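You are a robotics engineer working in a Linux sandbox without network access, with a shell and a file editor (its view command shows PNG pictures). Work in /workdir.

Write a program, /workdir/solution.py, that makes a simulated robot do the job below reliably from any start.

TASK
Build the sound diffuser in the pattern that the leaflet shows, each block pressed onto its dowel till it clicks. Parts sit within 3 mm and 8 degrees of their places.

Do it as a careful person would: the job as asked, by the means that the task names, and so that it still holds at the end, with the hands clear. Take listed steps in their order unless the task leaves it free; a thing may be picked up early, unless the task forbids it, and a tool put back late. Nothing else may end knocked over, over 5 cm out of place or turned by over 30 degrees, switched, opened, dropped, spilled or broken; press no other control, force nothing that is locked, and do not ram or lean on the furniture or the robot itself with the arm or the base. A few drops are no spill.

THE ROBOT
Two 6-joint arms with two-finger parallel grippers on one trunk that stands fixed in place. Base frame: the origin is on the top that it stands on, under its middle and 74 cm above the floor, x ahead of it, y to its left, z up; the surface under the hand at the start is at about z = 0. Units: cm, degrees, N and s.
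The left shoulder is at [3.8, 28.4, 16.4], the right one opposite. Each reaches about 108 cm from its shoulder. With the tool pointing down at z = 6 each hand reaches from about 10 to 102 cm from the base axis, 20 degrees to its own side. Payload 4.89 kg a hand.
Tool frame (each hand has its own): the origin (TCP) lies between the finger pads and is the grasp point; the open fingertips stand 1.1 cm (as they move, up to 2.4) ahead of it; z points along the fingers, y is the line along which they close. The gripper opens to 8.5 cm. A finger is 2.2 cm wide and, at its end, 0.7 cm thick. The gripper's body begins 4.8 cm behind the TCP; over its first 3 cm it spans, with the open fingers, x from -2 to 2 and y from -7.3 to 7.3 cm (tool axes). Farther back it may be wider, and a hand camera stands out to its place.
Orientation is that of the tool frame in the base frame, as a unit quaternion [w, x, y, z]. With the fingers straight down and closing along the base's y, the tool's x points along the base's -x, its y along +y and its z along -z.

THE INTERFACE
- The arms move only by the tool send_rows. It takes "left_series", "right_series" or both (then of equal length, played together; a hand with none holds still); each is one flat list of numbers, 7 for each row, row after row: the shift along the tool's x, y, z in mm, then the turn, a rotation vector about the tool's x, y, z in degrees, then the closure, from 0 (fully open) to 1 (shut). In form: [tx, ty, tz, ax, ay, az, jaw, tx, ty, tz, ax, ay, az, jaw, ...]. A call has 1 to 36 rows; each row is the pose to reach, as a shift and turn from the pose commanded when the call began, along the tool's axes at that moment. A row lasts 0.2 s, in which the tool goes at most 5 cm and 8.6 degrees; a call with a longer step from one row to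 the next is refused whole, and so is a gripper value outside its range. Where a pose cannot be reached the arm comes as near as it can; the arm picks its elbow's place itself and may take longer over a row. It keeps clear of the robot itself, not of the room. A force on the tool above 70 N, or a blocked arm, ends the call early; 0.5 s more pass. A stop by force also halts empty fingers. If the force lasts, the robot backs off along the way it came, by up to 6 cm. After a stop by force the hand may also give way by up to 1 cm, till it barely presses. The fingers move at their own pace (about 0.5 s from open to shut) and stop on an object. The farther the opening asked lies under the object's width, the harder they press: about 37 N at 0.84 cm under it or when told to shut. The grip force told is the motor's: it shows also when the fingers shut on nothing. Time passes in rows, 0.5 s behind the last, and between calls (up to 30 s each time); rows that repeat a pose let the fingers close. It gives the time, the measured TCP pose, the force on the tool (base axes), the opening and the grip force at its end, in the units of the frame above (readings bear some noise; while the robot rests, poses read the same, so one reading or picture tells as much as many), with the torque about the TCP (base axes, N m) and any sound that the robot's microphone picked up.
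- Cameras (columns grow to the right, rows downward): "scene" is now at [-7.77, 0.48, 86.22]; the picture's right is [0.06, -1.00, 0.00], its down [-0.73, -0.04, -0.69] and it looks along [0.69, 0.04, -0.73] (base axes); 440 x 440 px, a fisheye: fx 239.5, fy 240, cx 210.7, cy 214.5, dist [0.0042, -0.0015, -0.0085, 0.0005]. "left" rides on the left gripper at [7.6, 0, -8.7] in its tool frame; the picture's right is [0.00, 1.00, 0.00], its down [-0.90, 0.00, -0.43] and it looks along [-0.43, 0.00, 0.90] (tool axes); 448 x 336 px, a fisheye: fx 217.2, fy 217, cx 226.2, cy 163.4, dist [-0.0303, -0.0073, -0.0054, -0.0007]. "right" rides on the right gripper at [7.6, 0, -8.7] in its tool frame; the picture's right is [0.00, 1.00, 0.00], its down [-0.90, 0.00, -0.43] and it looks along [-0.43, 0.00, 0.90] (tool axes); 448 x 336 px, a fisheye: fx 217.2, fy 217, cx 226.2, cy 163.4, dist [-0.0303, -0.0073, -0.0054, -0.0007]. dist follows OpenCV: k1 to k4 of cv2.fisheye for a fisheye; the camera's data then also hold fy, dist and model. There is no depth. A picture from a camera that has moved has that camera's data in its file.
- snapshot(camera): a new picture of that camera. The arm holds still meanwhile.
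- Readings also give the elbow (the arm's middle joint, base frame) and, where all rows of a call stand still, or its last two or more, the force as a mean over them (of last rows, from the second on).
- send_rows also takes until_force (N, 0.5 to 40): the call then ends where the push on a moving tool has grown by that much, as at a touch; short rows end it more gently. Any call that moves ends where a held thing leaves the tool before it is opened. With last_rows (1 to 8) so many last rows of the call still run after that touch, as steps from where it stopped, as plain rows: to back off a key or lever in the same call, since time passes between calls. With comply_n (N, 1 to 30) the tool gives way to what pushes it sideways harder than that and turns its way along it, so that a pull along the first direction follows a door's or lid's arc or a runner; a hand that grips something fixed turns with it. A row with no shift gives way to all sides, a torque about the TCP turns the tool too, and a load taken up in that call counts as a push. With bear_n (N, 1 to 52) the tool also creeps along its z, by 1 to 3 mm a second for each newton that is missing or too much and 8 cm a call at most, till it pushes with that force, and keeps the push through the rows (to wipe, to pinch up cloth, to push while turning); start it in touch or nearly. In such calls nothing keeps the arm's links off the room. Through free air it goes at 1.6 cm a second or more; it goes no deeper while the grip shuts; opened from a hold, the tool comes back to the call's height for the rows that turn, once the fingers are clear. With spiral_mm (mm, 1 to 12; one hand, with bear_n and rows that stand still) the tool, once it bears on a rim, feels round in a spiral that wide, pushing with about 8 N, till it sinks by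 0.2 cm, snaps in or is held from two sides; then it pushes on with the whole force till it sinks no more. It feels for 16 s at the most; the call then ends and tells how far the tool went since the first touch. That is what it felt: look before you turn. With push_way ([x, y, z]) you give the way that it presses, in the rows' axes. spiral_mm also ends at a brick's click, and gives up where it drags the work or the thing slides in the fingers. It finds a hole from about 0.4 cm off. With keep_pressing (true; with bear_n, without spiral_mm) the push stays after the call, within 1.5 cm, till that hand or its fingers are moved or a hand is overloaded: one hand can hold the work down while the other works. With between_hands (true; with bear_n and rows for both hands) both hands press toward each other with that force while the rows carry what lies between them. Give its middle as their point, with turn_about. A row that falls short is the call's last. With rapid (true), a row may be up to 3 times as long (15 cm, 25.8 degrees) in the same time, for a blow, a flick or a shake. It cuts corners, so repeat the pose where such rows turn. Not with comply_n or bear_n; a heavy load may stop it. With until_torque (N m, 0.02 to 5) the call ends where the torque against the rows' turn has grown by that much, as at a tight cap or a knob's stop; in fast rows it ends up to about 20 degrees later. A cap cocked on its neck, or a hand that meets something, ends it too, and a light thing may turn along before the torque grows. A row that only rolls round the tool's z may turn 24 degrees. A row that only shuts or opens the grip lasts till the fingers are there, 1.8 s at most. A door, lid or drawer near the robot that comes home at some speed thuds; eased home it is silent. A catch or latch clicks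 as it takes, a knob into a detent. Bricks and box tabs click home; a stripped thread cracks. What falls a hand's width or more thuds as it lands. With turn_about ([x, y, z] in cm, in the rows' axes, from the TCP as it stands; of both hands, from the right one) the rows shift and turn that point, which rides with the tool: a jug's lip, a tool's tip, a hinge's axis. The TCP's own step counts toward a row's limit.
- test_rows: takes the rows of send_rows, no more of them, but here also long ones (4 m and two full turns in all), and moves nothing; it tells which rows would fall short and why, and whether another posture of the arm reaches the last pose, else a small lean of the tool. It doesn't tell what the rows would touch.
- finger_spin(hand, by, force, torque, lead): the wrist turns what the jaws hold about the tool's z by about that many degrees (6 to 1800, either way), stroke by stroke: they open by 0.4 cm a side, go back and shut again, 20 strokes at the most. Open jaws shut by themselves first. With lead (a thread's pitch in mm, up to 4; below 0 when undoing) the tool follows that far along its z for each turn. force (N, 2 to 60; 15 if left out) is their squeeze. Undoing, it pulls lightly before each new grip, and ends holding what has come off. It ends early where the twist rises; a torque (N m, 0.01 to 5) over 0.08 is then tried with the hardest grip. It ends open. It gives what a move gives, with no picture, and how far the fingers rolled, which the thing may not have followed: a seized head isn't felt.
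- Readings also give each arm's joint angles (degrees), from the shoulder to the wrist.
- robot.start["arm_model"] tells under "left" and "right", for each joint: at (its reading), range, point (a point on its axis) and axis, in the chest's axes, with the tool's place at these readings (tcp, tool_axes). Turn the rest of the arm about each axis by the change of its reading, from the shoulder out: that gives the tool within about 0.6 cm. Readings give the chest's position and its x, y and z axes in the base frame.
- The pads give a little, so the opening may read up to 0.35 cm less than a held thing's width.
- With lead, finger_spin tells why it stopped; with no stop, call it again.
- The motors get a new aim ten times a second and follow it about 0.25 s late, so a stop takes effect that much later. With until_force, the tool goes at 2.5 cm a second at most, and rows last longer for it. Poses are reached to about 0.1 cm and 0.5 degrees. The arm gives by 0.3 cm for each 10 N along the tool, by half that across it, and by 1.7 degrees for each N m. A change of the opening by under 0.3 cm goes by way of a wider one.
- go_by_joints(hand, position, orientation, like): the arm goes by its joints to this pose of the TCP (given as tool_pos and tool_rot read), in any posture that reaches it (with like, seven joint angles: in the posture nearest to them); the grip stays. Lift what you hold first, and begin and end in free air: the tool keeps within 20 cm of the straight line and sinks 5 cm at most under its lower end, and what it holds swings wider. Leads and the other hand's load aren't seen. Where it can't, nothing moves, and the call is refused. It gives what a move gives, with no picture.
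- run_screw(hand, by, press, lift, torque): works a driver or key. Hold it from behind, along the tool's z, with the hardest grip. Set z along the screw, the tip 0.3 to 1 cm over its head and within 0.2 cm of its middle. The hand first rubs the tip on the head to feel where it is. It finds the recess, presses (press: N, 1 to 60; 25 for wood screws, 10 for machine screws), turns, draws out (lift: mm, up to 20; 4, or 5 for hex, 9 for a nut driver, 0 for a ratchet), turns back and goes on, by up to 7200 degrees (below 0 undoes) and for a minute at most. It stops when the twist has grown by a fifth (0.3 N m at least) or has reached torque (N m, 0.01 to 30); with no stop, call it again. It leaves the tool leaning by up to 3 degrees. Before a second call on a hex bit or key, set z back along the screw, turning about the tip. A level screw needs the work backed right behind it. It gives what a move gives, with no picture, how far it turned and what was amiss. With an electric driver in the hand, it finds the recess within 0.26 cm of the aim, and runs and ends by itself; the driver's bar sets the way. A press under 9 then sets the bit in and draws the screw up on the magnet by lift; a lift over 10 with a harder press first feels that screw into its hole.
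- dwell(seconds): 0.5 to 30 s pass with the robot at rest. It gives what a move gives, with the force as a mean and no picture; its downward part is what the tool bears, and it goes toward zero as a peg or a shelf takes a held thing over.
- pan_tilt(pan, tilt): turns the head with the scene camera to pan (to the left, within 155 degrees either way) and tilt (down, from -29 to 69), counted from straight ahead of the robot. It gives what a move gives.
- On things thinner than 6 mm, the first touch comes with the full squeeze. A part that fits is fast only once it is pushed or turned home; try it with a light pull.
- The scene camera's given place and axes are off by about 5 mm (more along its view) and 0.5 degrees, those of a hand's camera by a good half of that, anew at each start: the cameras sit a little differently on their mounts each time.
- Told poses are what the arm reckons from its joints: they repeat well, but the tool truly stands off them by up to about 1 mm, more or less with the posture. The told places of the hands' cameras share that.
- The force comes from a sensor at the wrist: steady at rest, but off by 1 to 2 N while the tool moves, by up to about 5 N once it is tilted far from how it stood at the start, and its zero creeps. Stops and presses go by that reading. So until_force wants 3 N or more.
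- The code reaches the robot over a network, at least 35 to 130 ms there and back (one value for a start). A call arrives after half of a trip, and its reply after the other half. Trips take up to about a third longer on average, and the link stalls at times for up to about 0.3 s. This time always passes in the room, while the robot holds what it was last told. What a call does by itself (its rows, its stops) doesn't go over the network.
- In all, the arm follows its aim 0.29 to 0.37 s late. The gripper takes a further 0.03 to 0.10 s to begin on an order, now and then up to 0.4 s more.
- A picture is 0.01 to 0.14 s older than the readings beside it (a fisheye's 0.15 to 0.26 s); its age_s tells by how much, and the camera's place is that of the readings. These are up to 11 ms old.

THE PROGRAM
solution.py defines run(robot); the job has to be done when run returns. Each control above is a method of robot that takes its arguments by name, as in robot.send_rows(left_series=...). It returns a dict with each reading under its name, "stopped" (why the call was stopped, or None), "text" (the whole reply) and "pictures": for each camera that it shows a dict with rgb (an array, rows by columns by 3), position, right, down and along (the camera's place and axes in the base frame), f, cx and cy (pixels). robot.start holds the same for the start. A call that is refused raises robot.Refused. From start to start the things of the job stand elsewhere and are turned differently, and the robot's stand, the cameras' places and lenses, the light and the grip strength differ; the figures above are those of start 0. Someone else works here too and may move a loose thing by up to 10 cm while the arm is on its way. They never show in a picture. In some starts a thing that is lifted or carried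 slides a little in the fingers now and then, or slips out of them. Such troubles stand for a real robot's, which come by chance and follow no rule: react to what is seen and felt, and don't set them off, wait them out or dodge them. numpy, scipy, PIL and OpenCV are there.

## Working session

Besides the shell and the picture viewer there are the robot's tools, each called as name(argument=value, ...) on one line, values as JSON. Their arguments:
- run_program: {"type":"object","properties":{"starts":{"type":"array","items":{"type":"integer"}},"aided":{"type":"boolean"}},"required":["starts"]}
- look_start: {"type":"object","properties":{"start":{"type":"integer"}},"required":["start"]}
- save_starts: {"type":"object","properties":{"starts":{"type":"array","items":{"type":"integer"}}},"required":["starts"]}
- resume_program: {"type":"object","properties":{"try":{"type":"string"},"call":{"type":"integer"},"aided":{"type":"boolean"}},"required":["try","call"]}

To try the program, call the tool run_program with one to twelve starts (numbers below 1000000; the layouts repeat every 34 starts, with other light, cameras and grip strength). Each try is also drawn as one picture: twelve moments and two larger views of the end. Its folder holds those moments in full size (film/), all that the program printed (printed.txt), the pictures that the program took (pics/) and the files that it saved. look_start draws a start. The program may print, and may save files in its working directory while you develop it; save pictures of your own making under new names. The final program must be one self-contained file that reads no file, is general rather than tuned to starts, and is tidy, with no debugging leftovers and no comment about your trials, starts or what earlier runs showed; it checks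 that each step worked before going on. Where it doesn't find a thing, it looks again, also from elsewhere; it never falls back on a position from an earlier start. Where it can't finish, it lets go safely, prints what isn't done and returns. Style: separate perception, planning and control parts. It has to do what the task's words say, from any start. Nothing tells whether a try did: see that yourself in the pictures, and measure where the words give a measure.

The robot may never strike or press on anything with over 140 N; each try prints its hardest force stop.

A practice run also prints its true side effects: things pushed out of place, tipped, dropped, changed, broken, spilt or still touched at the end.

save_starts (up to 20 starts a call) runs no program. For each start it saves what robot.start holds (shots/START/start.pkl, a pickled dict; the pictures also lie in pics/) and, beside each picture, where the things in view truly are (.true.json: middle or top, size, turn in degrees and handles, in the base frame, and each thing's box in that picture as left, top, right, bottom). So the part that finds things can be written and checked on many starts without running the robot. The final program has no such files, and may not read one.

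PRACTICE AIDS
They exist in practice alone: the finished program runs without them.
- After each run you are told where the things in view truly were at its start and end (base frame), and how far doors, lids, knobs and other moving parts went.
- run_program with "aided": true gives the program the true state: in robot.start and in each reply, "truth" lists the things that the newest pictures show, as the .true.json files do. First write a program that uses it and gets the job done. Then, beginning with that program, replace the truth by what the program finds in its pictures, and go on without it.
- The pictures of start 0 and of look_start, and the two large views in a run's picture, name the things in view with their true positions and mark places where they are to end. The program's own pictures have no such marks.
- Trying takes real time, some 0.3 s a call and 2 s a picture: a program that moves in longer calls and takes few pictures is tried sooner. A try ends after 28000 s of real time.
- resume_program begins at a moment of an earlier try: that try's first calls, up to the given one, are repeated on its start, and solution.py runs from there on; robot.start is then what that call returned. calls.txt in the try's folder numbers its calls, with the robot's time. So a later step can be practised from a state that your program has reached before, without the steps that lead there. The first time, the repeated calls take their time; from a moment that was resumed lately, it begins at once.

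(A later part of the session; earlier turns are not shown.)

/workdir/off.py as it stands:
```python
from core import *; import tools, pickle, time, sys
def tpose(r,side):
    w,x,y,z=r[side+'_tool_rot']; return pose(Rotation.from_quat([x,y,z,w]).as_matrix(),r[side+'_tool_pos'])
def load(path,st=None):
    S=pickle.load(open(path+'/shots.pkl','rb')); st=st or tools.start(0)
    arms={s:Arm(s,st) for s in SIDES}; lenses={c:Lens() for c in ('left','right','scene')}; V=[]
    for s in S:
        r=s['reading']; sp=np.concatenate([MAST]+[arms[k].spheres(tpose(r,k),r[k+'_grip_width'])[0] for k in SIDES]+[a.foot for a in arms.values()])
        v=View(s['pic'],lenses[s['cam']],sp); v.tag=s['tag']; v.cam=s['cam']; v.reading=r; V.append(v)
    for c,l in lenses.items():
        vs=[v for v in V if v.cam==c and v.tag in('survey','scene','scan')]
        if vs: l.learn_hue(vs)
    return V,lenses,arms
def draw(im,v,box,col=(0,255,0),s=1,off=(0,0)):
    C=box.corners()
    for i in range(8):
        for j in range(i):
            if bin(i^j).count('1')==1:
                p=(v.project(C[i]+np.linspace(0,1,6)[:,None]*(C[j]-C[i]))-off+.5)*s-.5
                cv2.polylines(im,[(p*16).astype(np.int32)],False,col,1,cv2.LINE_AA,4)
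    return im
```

```bash
cd /workdir && cat parts/p5_planning.py
```

```text
# ======================================================================================
# Planning
# ======================================================================================
TRAVEL_HEIGHT = 15.0  # fingers and loads travel above the tallest block
TRAVEL_MARGIN = 2.0
GRASP_MARGIN = 0.25
SELF_MARGIN = 0.6  # the robot keeps about this far from itself
ARM_GAP = 1.5  # between one arm and the way of the other
MOST_TILT = 62.0  # of the tool from straight down
RELEASE_OPENING = 5.6
MOST_MOVES = 3  # of a block that is only set aside
MOST_DRAGS = 6
RESTING = (np.eye(3), turn(Y, 90), turn(Y, -90), turn(Y, 180))  # standing, lying either way, on its head
PARKED = ((-5, 60, 55, 90, 0), (-10, 35, 25, 90, 0))  # joints 2 to 6
RAISED = (10, 30, 40, 90, 0)  # the wrist is high up, and well off the axis of the first joint
UPRIGHT = (-10, 25, 15, 90, 0)  # slim enough to turn past the mast
NO_SPHERES = np.zeros((0, 4))


def other(side):
    return next(name for name in SIDES if name != side)


def tilt(R):
    """Degrees by which the fingers lean from straight down."""
    return angle_between(R[:3, 2], -Z)


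def backed(T, by):
    return shifted(T, -by * T[:3, 2])


def lowest_tip(R):
    """The lowest point of the shut fingertips in the tool frame, when the tool is turned by R."""
    return np.array([*(-np.sign(np.round(R[2, :2], 1)) * (1.1, 0.6)), tip_lead(0)])


def centred(grasp):
    """The same grasp, with the block's axes chosen so that the fingers close along its y."""
    return flat_pose(0, 0, 90 - 90 * round(heading(grasp[:3, 1]) / 90)) @ grasp


def load_spheres(colour, grasp, radius=0.0):
    """Spheres along the edges of a held block, in the tool frame."""
    points = apply(inverse(grasp), block_outline(colour, 1.5).points)
    return np.column_stack([points, np.full(len(points), radius)])


@functools.lru_cache(maxsize=None)
def grasps(colour):
    """(cost, tool pose in the block's axes) for each way to hold a block, with the fingers closing along its y."""
    block, found = Box(np.eye(4), block_size(colour)), []
    for pitch in (0, 180, *(sign * a for a in (15, 32, 45, 58, 75, 90, 105, 122, 135, 148, 165) for sign in (1, -1))):
        R = turn(Y, pitch) @ DOWN
        side, _, end = np.sign(np.round(-R[:, 2], 3))
        endwise = abs(R[2, 2]) > 0.9
        holds = ((0, 1.8, 0), (0.3, 0.95, 0)) if endwise else ((0, 2.3, 0), (0.2, 1.5, 0), (0.2, 2.3, 0.7), (0.4, 1.5, 0.7))
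        for cost, inset, aside in holds + (((0.5, 0.85, 0), (0.6, 0.85, 0.7)) if colour == "cream" else ()):
            pinch = np.array([side * aside, 0, end * max(block.half[2] - inset, 0)])
            grasp = backed(pose(R, pinch), tip_lead(WIDTH) - 1.0)
            palm = moved_spheres(grasp, gripper_spheres(WIDTH)[1])
            if (block.distance(palm[:, :3]) - palm[:, 3]).min() > 0.15 and not any(np.allclose(grasp, g) for _, g in found):
                found.append((cost, grasp))
    return found


def onward_grasp(colour, R):
    """A plain grasp for taking a block on towards its dowel, when it rests turned by R."""
    options = [flat_pose(0, 0, spin) @ grasp for _, grasp in grasps(colour) for spin in (0, 180)]
    return min((grasp for grasp in options if tilt(R @ grasp[:3, :3]) < 46), key=lambda grasp: tilt(grasp) - R[2] @ grasp[:3, 0])


@dataclass
class Move:
    """A route to a pose in free air, from where the hand looks and then goes on to its goal."""
    side: str
    legs: list
    goal: np.ndarray = None
    opening: float = None
    block: Block = None
    cell: tuple = None
    slide: np.ndarray = None  # by how much the block is dragged, where it can't be grasped

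    @property
    def ready(self):
        return self.legs[-1][-1]


class Planner:
    def __init__(self, arms, hands, world):
        self.arms, self.hands, self.world = arms, hands, world
        self.failures = []  # (side, tool pose) that didn't work out
        self.hold_yaw = True  # till it is known what stands near the shoulders
        self.wanted = NO_SPHERES  # the room for which blocks are being moved aside
        self.drags = 0  # since a block last clicked home

    # ---- collisions

    def joints(self, side):
        return self.arms[side].inverse(self.hands[side].T)[0][0]

    def body_spheres(self, side):
        return self.arms[side].spheres(self.hands[side].T, self.hands[side].opening)[0]

    def fixtures(self, bulk=0.0):
        return np.concatenate([grown(MAST, bulk / 2)] + [grown(arm.foot, bulk) for arm in self.arms.values()])

    def load(self, side):
        hand = self.hands[side]
        return load_spheres(hand.block.colour, hand.grasp) if hand.block else NO_SPHERES

    def free_yaws(self, side):
        """The span through which the first joint turns without sweeping a block away with the shoulder housing."""
        yaws = np.arange(-170.0, 171)
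        now = self.joints(side)[0]
        if self.hold_yaw:
            return now - 1, now + 1
        ball, room = self.arms[side].shoulder_ball(yaws), np.full(len(yaws), 9.0)
        for box in self.world.loose + self.world.placed_boxes():
            room = np.minimum(room, box.distance(ball) - SHOULDER_RADIUS)
        blocked = yaws[(room < min(0.4, np.interp(now, yaws, room) - 0.05)) & (np.abs(yaws - now) > 0.5)]
        return blocked[blocked < now].max(initial=yaws[0]), blocked[blocked > now].min(initial=yaws[-1])

    def clearance(self, side, poses, opening, load=NO_SPHERES, margin=0.0, but=None, beside=NO_SPHERES):
        """For each tool pose, the room that is left beyond the margin; below 0 it collides or is out of reach."""
        poses = np.reshape(poses, (-1, 4, 4))
        arm = self.arms[side]
        q, spare = arm.inverse(poses)
        low, high = self.free_yaws(side)
        result = np.full(len(poses), -9.0)
        reached = (spare > 1.5) & (q[:, 0] > low) & (q[:, 0] < high)
        if not reached.any():
            return result
        housing, upper, fore, wrist = arm.links(q[reached])
        pads, rest = gripper_spheres(round(opening, 1))
        hand = moved_spheres(poses[reached], grown(np.concatenate([pads, grown(rest, 0.2), load]), margin))
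        links = grown(np.concatenate([upper[:, 1:], fore, wrist], 1), 0.3)
        moving = np.concatenate([hand, links], 1)
        room = np.minimum((hand[..., 2] - hand[..., 3]).min(1), 3.0)
        index, spheres = np.repeat(np.arange(len(moving)), moving.shape[1]), moving.reshape(-1, 4)
        for box in [block for block in self.world.loose if block is not but] + self.world.standing_boxes():
            reach = np.abs(box.T[:3, :3]) @ box.half + 3
            near = np.flatnonzero(spheres[:, 2] - spheres[:, 3] < box.centre[2] + reach[2])
            near = near[(np.abs(spheres[near, :2] - box.centre[:2]) < reach[:2] + spheres[near, 3:]).all(1)]
            np.minimum.at(room, index[near], box.distance(spheres[near, :3]) - spheres[near, 3])
        bare = moved_spheres(poses[reached], np.concatenate([pads, rest]))
        ends = np.concatenate([bare, wrist, moved_spheres(poses[reached], load)], 1)
        outer = np.concatenate([ends, fore], 1)
        gaps = [sphere_gap(outer, self.fixtures(FOOT_BULK)), sphere_gap(ends, np.concatenate([housing, upper[:, :7]], 1)),
                sphere_gap(bare, fore) + 0.5, sphere_gap(upper, MAST) + 3.5]
        if len(beside):
            gaps.append(sphere_gap(np.concatenate([outer, upper, housing], 1), beside))
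        result[reached] = np.minimum(room, np.min(gaps, axis=0) - SELF_MARGIN)
        return result

    def effort(self, side, poses):
        """Cost of taking a hand to each pose: far joint travel, reaching across, joints near their limits, past failures."""
        poses = np.reshape(poses, (-1, 4, 4))
        q, spare = self.arms[side].inverse(poses)
        cost = (np.abs(q - self.joints(side)).max(1) / 250 + 0.04 * np.maximum(20 - spare, 0)
                + 0.03 * np.maximum(-SIDES[side] * poses[:, 1, 3], 0))
        return cost + 0.8 * self.failed(poses, [side])

    def failed(self, poses, sides=SIDES):
        """How often a pose like each of these didn't work out."""
        count = np.zeros(len(poses))
        for side, T in self.failures:
            alike = (poses[:, :3, :3] * T[:3, :3]).sum((1, 2)) > 2.75
            count += alike & (np.linalg.norm(poses[:, :3, 3] - T[:3, 3], axis=1) < 3) & (side in sides)
        return count

    # ---- routes

    def swing(self, side, A, B):
        """Poses on the way from A to B by the joints, with an even climb."""
        arm = self.arms[side]
        start, end = arm.inverse([A, B])[0]
        share = np.linspace(0, 1, 2 + int(max(np.abs(end - start).max() / 6, np.abs(end - start)[:3].max() / 2)))[1:]
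        poses = arm.forward(start + share[:, None] * (end - start))
        poses[:, 2, 3] = A[2, 3] + share * (B[2, 3] - A[2, 3])
        poses[-1] = B
        return poses

    def ways_out(self, side, T):
        """Ways in which a hand may rise: straight up, back along the fingers, away from its shoulder or towards it."""
        away = unit((T[:3, 3] - self.arms[side].base) * (1, 1, 0))
        return [way for way in unit([Z, Z - T[:3, 2], -T[:3, 2], Z + 0.4 * away, Z + away, Z - away]) if way[2] > 0.3]

    def route(self, side, goal, beside=NO_SPHERES):
        """Legs that take a hand up, across and down to a pose; None if there are none."""
        hand, arm, load = self.hands[side], self.arms[side], self.load(side)
        carried = np.concatenate([*gripper_spheres(round(hand.opening, 1)), load])

        def room(poses):
            return self.clearance(side, poses, hand.opening, load, TRAVEL_MARGIN, beside=beside).min()

        def raised(poses, height):
            poses = np.array(poses)
            spheres = moved_spheres(poses, carried)
            poses[..., 2, 3] += np.maximum(height - (spheres[..., 2] - spheres[..., 3]).min(-1), 0)
            return poses

        def above(T, height, least):
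            tops = [shifted(T, (raised(T, height) - T)[2, 3] * way / way[2]) for way in self.ways_out(side, T)]
            return next((top for top in tops if room(straight(T, top)) >= least), None)

        present = room(hand.T)
        distance, angle = gap(hand.T, goal)
        if distance < 5 and angle < 20 and room(straight(hand.T, goal)) >= min(0.0, present - 0.05):
            return [straight(hand.T, goal)]
        ways = ((TRAVEL_HEIGHT, False), (22, False), (30, False), (36, False), (22, True), (36, True))
        for give, (height, detour) in itertools.product((0.05, 0.5) if present < 0 else (0.05,), ways):
            tightest = min(0.0, present - give)
            stops = [above(hand.T, height, tightest), above(goal, height, 0.0)]
            if any(stop is None for stop in stops):
                continue
            if detour:
                stops[1:1] = arm.forward(np.array([(yaw, 0, 85, 85, 90, roll) for yaw, *_, roll in arm.inverse(stops)[0]]))
            legs = [list(raised(self.swing(side, A, B), height)) for A, B in zip(stops, stops[1:])]
            rooms = self.clearance(side, np.concatenate(legs), hand.opening, load, TRAVEL_MARGIN, beside=beside)
            if rooms[2:].min(initial=rooms[-1]) >= 0 and rooms.min() >= tightest:
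                return [straight(hand.T, stops[0]), *legs, straight(stops[-1], goal)]
        return None

    def free_pose(self, side, poses, opening, load=NO_SPHERES):
        """The first of the poses that has the room needed for travel."""
        room = self.clearance(side, poses, opening, load, TRAVEL_MARGIN)
        return poses[int(np.argmax(room > 0.05))] if room.max() > 0.05 else None

    def unfolding(self, side, q):
        """Joint angles that take an arm which is stretched out or bent another way up, round and to its rest."""
        planned, spare = self.arms[side].inverse(self.hands[side].T)
        if np.abs(planned[0] - q).max() < 10 and spare[0] > 15 and q[0] < 60:
            return []
        stops = [q]
        if q[4] < 20:  # the wrist has to flip over
            stops += [(q[0], *RAISED[:2], *q[3:]), (q[0], *RAISED)]
        if q[0] >= 60:  # the shoulder housing passes behind the foot on the way round
            stops += [(q[0], *UPRIGHT), (25, *UPRIGHT)]
        stops = np.array([*stops, (stops[-1][0], *PARKED[0])])
        return [step for a, b in zip(stops, stops[1:]) for step in np.linspace(a, b, 1 + int(np.ceil(np.abs(b - a).max() / 40)))[1:]]

    def is_parked(self, side):
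        yaw, *rest = self.joints(side)
        return yaw < 20 and any(np.abs(np.subtract(rest, shape)).max() < 3 for shape in PARKED)

    def parking(self, side, needed=NO_SPHERES):
        """A route to a raised rest that keeps off the spheres which the other arm needs."""
        arm = self.arms[side]
        yaws = [self.joints(side)[0], *np.arange(-75.0, 91, 15)]
        options = sorted((abs(yaw + 15) / 50 + k, (yaw, *shape)) for yaw in yaws for k, shape in enumerate(PARKED))
        poses = arm.forward(np.array([q for _, q in options]))
        for T in poses[self.clearance(side, poses, self.hands[side].opening, margin=TRAVEL_MARGIN) > 0]:
            if not len(needed) or sphere_gap(arm.spheres(T, FULL_OPENING)[0], needed) > ARM_GAP + 1:
                legs = self.route(side, T, beside=self.body_spheres(other(side)))
                if legs:
                    return legs
        return None

    def swept(self, move):
        """Spheres that the arm fills in a move."""
        poses = np.concatenate(move.legs + ([] if move.goal is None else [straight(move.ready, move.goal)]))
        poses = np.concatenate([poses[::3], [move.ready], poses[-1:]])
        load = moved_spheres(poses, self.load(move.side))
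        return np.concatenate([self.arms[move.side].spheres(poses, FULL_OPENING), load], 1).reshape(-1, 4)

    # ---- where to look from

    def viewpoint(self, point, distance, way=Z, spread=20, sides=SIDES, unlike=(), but=None):
        """A move to where a hand's camera sees a point, if it can be from the given way and unlike the given views."""
        onto = turn_onto(Z, way)
        ways = [(0, unit(way))] + [(0.45 * k, onto @ turn(axis, k * spread) @ Z) for k in (1, 2) for axis in compass(8)]
        screens = [box for box in self.world.screens(but) if box.distance(point) > 0]
        costs, poses = [], []
        for cost, out in ways:
            eye = point + distance * out
            hidden = any(box.hides(eye, point + 0.5 * CORNERS, 0.3).any() for box in screens)
            if angle_between(out, Z) < 60 and not hidden:
                for roll in range(0, 360, 45):
                    R = turn_onto(Z, out) @ turn(Z, roll) @ DOWN @ turn(Y, 15)
                    costs.append(cost + sum(1.2 * max(0, 1 - angle_between(view.eye - point, out) / 35)
                                            + 0.8 * max(0, 1 - angle_between(view.axes[0], R[:, 1]) / 110) for view in unlike))
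                    poses.append(pose(R, eye - R @ CAMERA_AT))
        trials = [(cost + 0.3 * self.is_parked(side), side, T) for side in sides if poses and not self.hands[other(side)].block
< truncated lines 285-307 >
...lt(T) <= most_tilt]
                later = self.later_cost(side, block, grasp, purpose) if tools else None
                if later is not None:
                    options += [(cost + later + (tilt(T) / 60) ** 2, T) for T in tools]
            if not options:
                continue
            costs, tools = (np.array(column) for column in zip(*options))
            costs += self.effort(side, tools)
            shut = self.clearance(side, tools, WIDTH, but=block)
            usable = (shut > margin) & (self.failed(tools) < 2)
            costs, tools, shut = costs[usable], tools[usable], shut[usable]
            for narrowness, opening in ((0, 7.4), (0.3, 6.4), (0.8, 5.6)) if len(tools) else ():
                room = self.clearance(side, tools, opening, but=block)
                total = costs + narrowness + np.maximum(1.2 - room, 0) + np.maximum(0.6 - shut, 0)
                trials += [(cost, side, T, opening) for cost, T, r in zip(total, tools, room) if r > margin]
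        routes = 0
        for _, side, T, opening in sorted(trials, key=lambda trial: trial[0]):
            ready = self.free_pose(side, [backed(T, by) for by in (7, 10, 13, 17)], FULL_OPENING)
            if (ready is not None and self.clearance(side, straight(ready, T), opening, but=block).min() > margin
                    and self.lift(side, T, block)):
                legs, routes = self.route(side, ready), routes + 1
                if legs or routes == 6:
                    return legs and Move(side, legs, T, opening, block)
        return None

    def later_cost(self, side, block, grasp, purpose):
        """What a grasp costs when the block is put down again; None if it doesn't serve the purpose."""
        if purpose == "seat":
            return tilt(grasp) / 10 if self.seatings(side, block.colour, grasp) else None
        for R in RESTING:
            gain = block.turns_left() - Block(block.colour, pose(R)).turns_left()
            if gain >= (purpose == "turn") and tilt(R @ grasp[:3, :3]) <= MOST_TILT:
                return (tilt(R @ grasp[:3, :3]) / 60) ** 2 - gain
        return None

    def lift(self, side, tool, block):
        """Poses that lift a block clear of its neighbours."""
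        load = load_spheres(block.colour, inverse(block.T) @ tool, -0.6)
        lifts = [[shifted(tool, by * way) for by in np.arange(1.0, 12)] for way in self.ways_out(side, tool)]
        lifts = [poses for poses in lifts if self.clearance(side, poses, WIDTH, load, but=block).min() > 0]
        return max(lifts, default=None,
                   key=lambda poses: min(0, self.clearance(side, poses[-1], WIDTH, load, TRAVEL_MARGIN + 0.6, but=block)[0]))

    def slides(self, block):
        """Ways in which a block can slide on the level, the shortest first."""
        world = self.world
        outline = apply(block.T, block_outline(block.colour, 1.5).points)
        things = world.screens(block) + world.frame_boxes() + world.leaflet_boxes() + world.keep_out()
        feet = self.fixtures()
        for slide in (length * way for length in (8, 12, 16) for way in compass(16)):
            path = outline + np.linspace(0, 1, 9)[:, None, None] * slide
            over = world.board_edge(path) < 0.3
            room = np.min([box.distance(path).min(1) for box in things]
                          + [(np.linalg.norm(path[..., None, :] - feet[:, :3], axis=-1) - feet[:, 3]).min((1, 2))], axis=0)
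            if ((over[-1] == over[0].all()).all() and (over <= over[0]).all() and room.min() > min(0.5, room[0] - 0.1)
                    and world.on_desk(path[-1], 1).all() and 8 < (block.centre + slide)[0] < 64):
                yield slide

    def graspable_at(self, block, slide):
        here, block.T = block.T, shifted(block.T, slide)
        move, block.T = self.pick(block, "shift"), here
        return move is not None

    def drag(self, block):
        """A move to slide a low block, under the shut fingertips, to where it can be grasped."""
        upright = np.abs(block.T[2, :3]).argmax()
        top = block.centre + block.half[upright] * np.sign(block.T[2, upright]) * block.T[:3, upright]
        if top[2] > 7 or self.drags >= MOST_DRAGS:
            return None
        turns = [turn(axis, lean) @ turn(Z, roll) @ DOWN for lean in (0, 15, 30, 42, 54) for axis in compass(12 if lean else 1)
                 for roll in range(0, 360, 45)]
        for slide in self.slides(block):
            touch = top - 0.9 * unit(slide) + 0.6 * Z  # behind the middle, or the block would tip over
            tools = np.array([pose(R, touch - R @ lowest_tip(R)) for R in turns])
            trials = [(cost + (tilt(T) / 45) ** 2 + max(0, 1.5 - room), side, T) for side in SIDES for cost, T, room in zip(
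                self.effort(side, tools), tools, self.clearance(side, tools, 0, but=block)) if room > GRASP_MARGIN]
            if not trials or not all(self.graspable_at(block, share * slide) for share in (1, 0.7)):
                continue
            for _, side, T in sorted(trials, key=lambda trial: trial[0])[:30]:
                end = shifted(T, slide)
                ready = self.free_pose(side, [backed(T, by) for by in (7, 10, 13, 17)], FULL_OPENING)
                path = [*straight(T if ready is None else ready, T), *straight(T, end), *straight(end, backed(end, 7))]
                legs = ready is not None and self.clearance(side, path, 0, but=block).min() > GRASP_MARGIN and self.route(side, ready)
                if legs:
                    return Move(side, legs, T, 0, block, slide=slide)
        return None

    def hindrances(self, blocks):
        """Loose blocks that may keep the arms from these, the likeliest first."""
        def nearness(block):
            to_base = min(np.hypot(*(block.centre - arm.base)[:2]) for arm in self.arms.values())
            tall = block.corners()[:, 2].max() > 7
            return min(*(np.linalg.norm(block.centre - target.centre) for target in blocks if target is not block),
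                       self.world.frame_boxes()[0].distance(block.centre) + 2, to_base - 10 if tall else 99)

        return sorted((block for block in self.world.loose if blocks and nearness(block) < 16), key=nearness)

    def advance(self, block, tight=False):
        """A move that brings a block of the due colour nearer to its dowel, if only to a roomier spot."""
        return (self.pick(block, "turn" if block.turns_left() else "seat", tight)
                or (block.moves < 2 and (tight or not block.turns_left()) and self.pick(block, "shift", tight)))

    def frees(self, blocks, due):
        """A move that could take a due block if these blocks were gone."""
        loose, self.world.loose = self.world.loose, [block for block in self.world.loose if block not in blocks]
        freed = next(filter(None, (self.advance(block, tight=True) for block in due if block not in blocks)), None)
        self.world.loose = loose
        return freed

    def picks(self):
        """Tries at a next move, the best first: off the frame, the colour that is due, then what is in its way."""
        world, self.wanted = self.world, NO_SPHERES
        due = sorted((block for block in world.loose if block.colour == world.due()), key=Block.turns_left)
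        for block in world.loose:
            outline = apply(block.T, block_outline(block.colour, 1.1).points)
            if world.frame_boxes()[0].distance(outline * (1, 1, 0)).min() < 0.3:
                yield (block in due and self.advance(block)) or self.pick(block, "shift") or self.pick(block, "shift", True)
        yield from (self.advance(block) for block in due)
        hindrances = [block for block in self.hindrances(due) if block.moves < MOST_MOVES]
        yield from (self.advance(block, tight=True) for block in due)
        for count in (1, 2, 3, len(hindrances)):
            for group in itertools.combinations(hindrances[:len(hindrances) if count > 3 else 8 - count], count):
                freed = self.frees(group, due)
                if freed:
                    spheres = self.swept(freed)
                    self.wanted = spheres[spheres[:, 2] - spheres[:, 3] < TRAVEL_HEIGHT - 2]
                    yield from (self.pick(block, "shift", tight) for tight in (False, True) for block in group)
        yield from (self.drag(block) for block in due if not self.pick(block, "shift", True))
        yield from (self.pick(block, "shift", True) for block in due + hindrances if block.moves < (MOST_MOVES if block in due else 1))

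    def next_pick(self):
        return next(filter(None, self.picks()), None)

    # ---- putting down

    def seatings(self, side, colour, grasp):
        """(cost, cell, tool pose) for each way to press a block home that is held so."""
        if tilt(grasp) > 20:
            return []
        world = self.world
        cells = [cell for cell in world.free_cells(colour) for _ in range(4)]
        tools = np.array([world.frame @ seat(cell, colour) @ flat_pose(0, 0, 90 * k) @ grasp for k, cell in enumerate(cells)])
        if not cells:
            return []
        room = np.min([self.clearance(side, [shifted(T, by * Z) for T in tools], opening)
                       for opening, by in ((WIDTH, 0), (RELEASE_OPENING, 0), (RELEASE_OPENING, 3), (WIDTH, 7))], axis=0)
        eyes = tools[:, :2, :3] @ CAMERA_AT + tools[:, :2, 3]
        to_base = np.min([np.linalg.norm(tools[:, :2, 3] - arm.base[:2], axis=1) for arm in self.arms.values()], axis=0)
        costs = (self.effort(side, tools) + 0.06 * np.linalg.norm(eyes - world.frame[:2, 3], axis=1)
                 + np.maximum(1.0 - room, 0) + 0.5 * np.maximum(27 - to_base, 0))
        return sorted((trial for trial, r in zip(zip(costs, cells, tools), room) if r > 0.2), key=lambda trial: trial[0])

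    def seating(self, side):
        """A move to over a free dowel for the held block."""
        hand, world = self.hands[side], self.world
        colour = hand.block.colour
        tallest = max([DOWEL_TOP - PLATE_TOP] + [HEIGHTS[placed] for placed in world.placed.values()])
        for _, cell, T in self.seatings(side, colour, hand.grasp)[:6]:
            column = apply(T, self.load(side)[:, :3])[None] + np.arange(0, 12, 2.0)[:, None, None] * Z
            if any(block.distance(column).min() < 0.3 for block in world.loose) or BRACKET.distance(column).min() < -0.1:
                continue
            ready = self.free_pose(side, [shifted(T, (tallest + by) * Z) for by in (2.5, 5.5, 9, 13)], WIDTH, self.load(side))
            legs = ready is not None and self.route(side, ready)
            if legs:
                return Move(side, legs, T, cell=cell)
        return None

    def descent(self, move):
        """Tool poses from over a cell to just over its dowel, each as far from the neighbours as can be."""
        world = self.world
        across = np.linspace(-1, 1, 7)
        footprint = apply(world.frame, grid(across, across, [0]) * WIDTH / 2 + (*PITCH * cell_offset(move.cell), 0))
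        shifts = 0.3 * grid(across, across, [0]) @ world.frame[:3, :3].T
        neighbours = [(round(box.corners()[:, 2].max(), 1), box.distance(shifts[:, None] + footprint + box.centre[2] * Z).min(1))
                      for box in world.placed_boxes() + [BRACKET]]
        stops = []
        for level in sorted({top for top, gaps in neighbours if gaps.min() < 0.7}, reverse=True):
            least = np.min([gaps for top, gaps in neighbours if top >= level], axis=0)
            best = shifts[(least - 0.1 * np.linalg.norm(shifts, axis=1)).argmax()]
            stops += [best + (level + 0.8) * Z, best + (level - 0.5) * Z]
        return [shifted(move.goal, stop - PLATE_TOP * Z) for stop in (*stops, (DOWEL_TOP + 0.4) * Z)]

    def free_spots(self, colour, near, radius):
        """(cost, point) of flat places with room for a block and the hand, out of the way of the blocks that are due."""
        world = self.world
        spots = grid(np.arange(16, 59, 2.5), np.arange(world.desk[0] + 10, world.desk[1] - 11, 2.5), [0])
        edge = world.board_edge(spots)
        spots[edge < 0, 2] = BOARD_SIZE[2]
        boxes = world.loose + world.frame_boxes() + world.leaflet_boxes()
        room = np.min([box.distance(spots + 3 * Z) for box in boxes], axis=0) - radius
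        to_base = np.min([np.linalg.norm(spots[:, :2] - arm.base[:2], axis=1) for arm in self.arms.values()], axis=0)
        costs = (0.4 * np.maximum(7 - room, 0) + 0.3 * np.maximum(11 - world.frame_boxes()[0].distance(spots), 0)
                 + 0.3 * np.maximum(32 - to_base, 0) + 0.025 * np.linalg.norm(spots[:, :2] - near[:2], axis=1))
        for block in world.loose:
            if block.colour == world.due() != colour:
                costs += 0.25 * np.maximum(20 - block.distance(spots), 0)
        if len(self.wanted):
            apart = np.linalg.norm(spots[:, None, :2] - self.wanted[:, :2], axis=-1) - self.wanted[:, 3]
            costs += 3 * (apart.min(1) < radius + 1)
        usable = (np.abs(edge) > radius + 0.8) & (room > 1.5) & (to_base > 26)
        chosen = []
        for cost, spot in sorted(zip(costs[usable], spots[usable]), key=lambda pair: pair[0]):
            if len(chosen) < 20 and all(np.linalg.norm(spot - taken) > 4.5 for _, taken in chosen):
                chosen.append((cost, spot))
        return chosen

    def set_down(self, side):
        """A move to over a free spot, where the held block comes to rest as near to upright as the grasp lets it."""
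        hand = self.hands[side]
        for R in (*RESTING, DOWN @ hand.grasp[:3, :3].T):
            if tilt(R @ hand.grasp[:3, :3]) > MOST_TILT + 10:
                continue
            extent = np.abs(R) @ hand.block.half
            rise = max(extent[2], tip_lead(WIDTH) + 0.35 - R[2] @ hand.grasp[:3, 3])
            options = [(cost, pose(turn(Z, yaw) @ R, spot + rise * Z) @ hand.grasp)
                       for cost, spot in self.free_spots(hand.block.colour, hand.T[:3, 3], np.hypot(*extent[:2]))
                       for yaw in range(0, 360, 30)]
            if not options:
                continue
            costs, tools = (np.array(column) for column in zip(*options))
            room = np.min([self.clearance(side, [backed(T, by) for T in tools], opening)
                           for opening, by in ((WIDTH, 0), (7.0, 0), (7.0, 4), (7.0, 9))], axis=0)
            onward = self.clearance(side, tools @ inverse(hand.grasp) @ onward_grasp(hand.block.colour, R), 7.4)
            costs += self.effort(side, tools) + np.maximum(1.5 - room, 0) + 3 * np.clip(1.2 - onward, 0, 1)
            for i in [i for i in np.argsort(costs) if room[i] > GRASP_MARGIN][:12]:
                ready = self.free_pose(side, [shifted(tools[i], by * Z) for by in (3, 6, 10, 14)], WIDTH, self.load(side))
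                legs = ready is not None and self.route(side, ready)
                if legs:
                    return Move(side, legs, tools[i])
        return None
```

```bash
cd /workdir && sed -n 283,310p parts/p5_planning.py; cat why.py; cat dv.py
```

```text
                    poses.append(pose(R, eye - R @ CAMERA_AT))
        trials = [(cost + 0.3 * self.is_parked(side), side, T) for side in sides if poses and not self.hands[other(side)].block
                  for cost, T, room in zip(costs + self.effort(side, poses), poses, self.clearance(
                      side, poses, self.hands[side].opening, self.load(side), TRAVEL_MARGIN)) if room > 0]
        tries = 0
        for _, side, T in sorted(trials, key=lambda trial: trial[0]):
            arm = self.arms[side]
            own = np.concatenate([part[0] for part in arm.links(arm.inverse(T)[0], bulk=(1, 0))] + [self.fixtures()])
            if sphere_gap(bead(apply(T, CAMERA_AT), point, 1.0, 2.0)[:-1], own) > 0:
                legs, tries = self.route(side, T), tries + 1
                if legs or tries == 8:
                    return legs and Move(side, legs)
        return None

    # ---- picking

    def pick(self, block, purpose, tight=False):
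        """A move to take a block: to "seat" it, to "turn" it a quarter nearer to upright, or to "shift" it."""
        margin, most_tilt = (0.0, MOST_TILT + 8) if tight else (GRASP_MARGIN, MOST_TILT)
        trials = []
        for side in SIDES:
            options = []
            for cost, grasp in grasps(block.colour):
                tools = [block.T @ flat_pose(0, 0, spin) @ grasp for spin in (0, 90, 180, 270)]
                tools = [T for T in tools if tilt(T) <= most_tilt]
                later = self.later_cost(side, block, grasp, purpose) if tools else None
                if later is not None:
                    options += [(cost + later + (tilt(T) / 60) ** 2, T) for T in tools]
from dv import *
import collections
def why(p,b,purpose):
    C=collections.Counter()
    for side in SIDES:
        print(side,'yaws',p.free_yaws(side),p.joints(side).round())
        for cost,g in grasps(b.colour):
            for spin in (0,90,180,270):
                T=b.T@flat_pose(0,0,spin)@g
                if tilt(T)>MOST_TILT: continue
                if p.later_cost(side,b,g,purpose) is None: C[side,'later']+=1; continue
                q,sp=p.arms[side].inverse(T)
                if sp[0]<1.5: C[side,'reach']+=1; continue
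                c=p.clearance(side,T,WIDTH,but=b)[0]
                if c==-9: C[side,'yaw']+=1; continue
                if c<=GRASP_MARGIN: C[side,'shut',round(max(c,-3))]+=1; continue
                ops=[o for o in (7.4,6.4,5.6) if p.clearance(side,T,o,but=b)[0]>GRASP_MARGIN]
                if not ops: C[side,'open']+=1; continue
                ready=p.free_pose(side,[backed(T,by) for by in (7,10,13,17)],FULL_OPENING)
                if ready is None: C[side,'ready']+=1; continue
                if p.clearance(side,straight(ready,T),ops[-1],but=b).min()<=GRASP_MARGIN: C[side,'approach']+=1; continue
                if not p.lift(side,T,b): C[side,'lift']+=1; continue
                if not p.route(side,ready): C[side,'route']+=1; continue
                C[side,'OK']+=1
    print(sorted(C.items(),key=str))
if __name__=='__main__':
    R=Run(sys.argv[1]); p=R.planner(None if sys.argv[2]=='-' else int(sys.argv[2]))
    print(p.world.desk, p.world.sheet[:3,3])
    for b in p.world.loose:
        if b.colour==p.world.due(): print(b.colour,b.centre,b.T[:3,2],b.ends_known); why(p,b,'shift')
from core import *; import tools, pickle, time, sys, glob
from off import tpose, draw
np.set_printoptions(precision=2, suppress=True, linewidth=200)
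class Run:
    def __init__(s, name):
        s.path=glob.glob('runs/'+name)[0]; s.D=pickle.load(open(s.path+'/dev.pkl','rb')); s.S=s.D['shots']
        st=tools.start(0); s.arms={k:Arm(k,st) for k in SIDES}
    def view(s,i):
        sh=s.S[i]; r=sh['reading']; pic=dict(sh['pic']); pic['rgb']=cv2.imdecode(sh['png'],1)
        sp=np.concatenate([MAST,BRACKET_SPHERES]+[s.arms[k].spheres(tpose(r,k),r[k+'_grip_width'],(1,0,0,0))[0] for k in SIDES]+[a.foot for a in s.arms.values()])
        if not hasattr(s,'lenses'):
            s.lenses={}
            for c,(e,h) in s.D['state']['lenses'].items():
                l=Lens(); l.error=e; l.hue=h; s.lenses[c]=l
        v=View(pic,s.lenses[sh['cam']],sp); v.cam=sh['cam']; v.reading=r; v.state=sh['state']; v.n=i; return v
    def world(s,i=None):
        st=s.D['state'] if i is None else s.S[i]['state']; w=World(); w.frame=st['frame']; w.sheet=st['sheet']; w.desk=st['desk'] and (st['desk'][0],st['desk'][0]+DESK_WIDTH)
        w.boards=[Box(T,BOARD_SIZE) for T in st['boards']]; w.pattern=dict(st['pattern']); w.placed=dict(st['placed'])
        for c,T,ek,m in st['loose']:
            b=Block(c,T); b.ends_known=ek; b.moves=m; w.loose.append(b)
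        return w
    def planner(s,i=None):
        st=s.D['state'] if i is None else s.S[i]['state']; w=s.world(i)
        hands={k:Hand(T,o,Block(c,np.eye(4)) if c else None,g) for k,(T,o,c,g) in st['hands'].items()}
        p=Planner(s.arms,hands,w); p.hold_yaw=False; return p
    def img(s,i,sc=1,boxes=True):
        v=s.view(i); im=np.ascontiguousarray(cv2.resize(v.rgb.astype(np.uint8),None,fx=sc,fy=sc,interpolation=cv2.INTER_CUBIC))
        if boxes:
            w=s.world(i)
            for b in w.loose+w.placed_boxes()+w.frame_boxes()[:1]:
                if v.sees(b.centre[None]).all() or True:
                    if (b.centre-v.eye)@v.axes[2]>2: draw(im,v,b,(0,255,0),sc)
            for k,(T,o,c,g) in v.state['hands'].items():
                if c: draw(im,v,Box(tpose(v.reading,k)@inverse(g),block_size(c)),(255,0,255),sc)
        cv2.putText(im,f"{i} {v.cam} t={v.reading['t']:.0f}",(4,14),0,0.45,(255,255,0),1); return im
def save(ims,path,cols=3):
    h=max(i.shape[0] for i in ims); w=max(i.shape[1] for i in ims); rows=(len(ims)+cols-1)//cols
    M=np.zeros((rows*h,cols*w,3),np.uint8)
    for k,i in enumerate(ims): M[k//cols*h:k//cols*h+i.shape[0],k%cols*w:k%cols*w+i.shape[1]]=i
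    cv2.imwrite(path,M[...,::-1])
if __name__=='__main__':
    R=Run(sys.argv[1]); save([R.img(int(i),1,sys.argv[2]=='b') for i in sys.argv[3:]],'v/a.png',min(3,len(sys.argv)-3))
```

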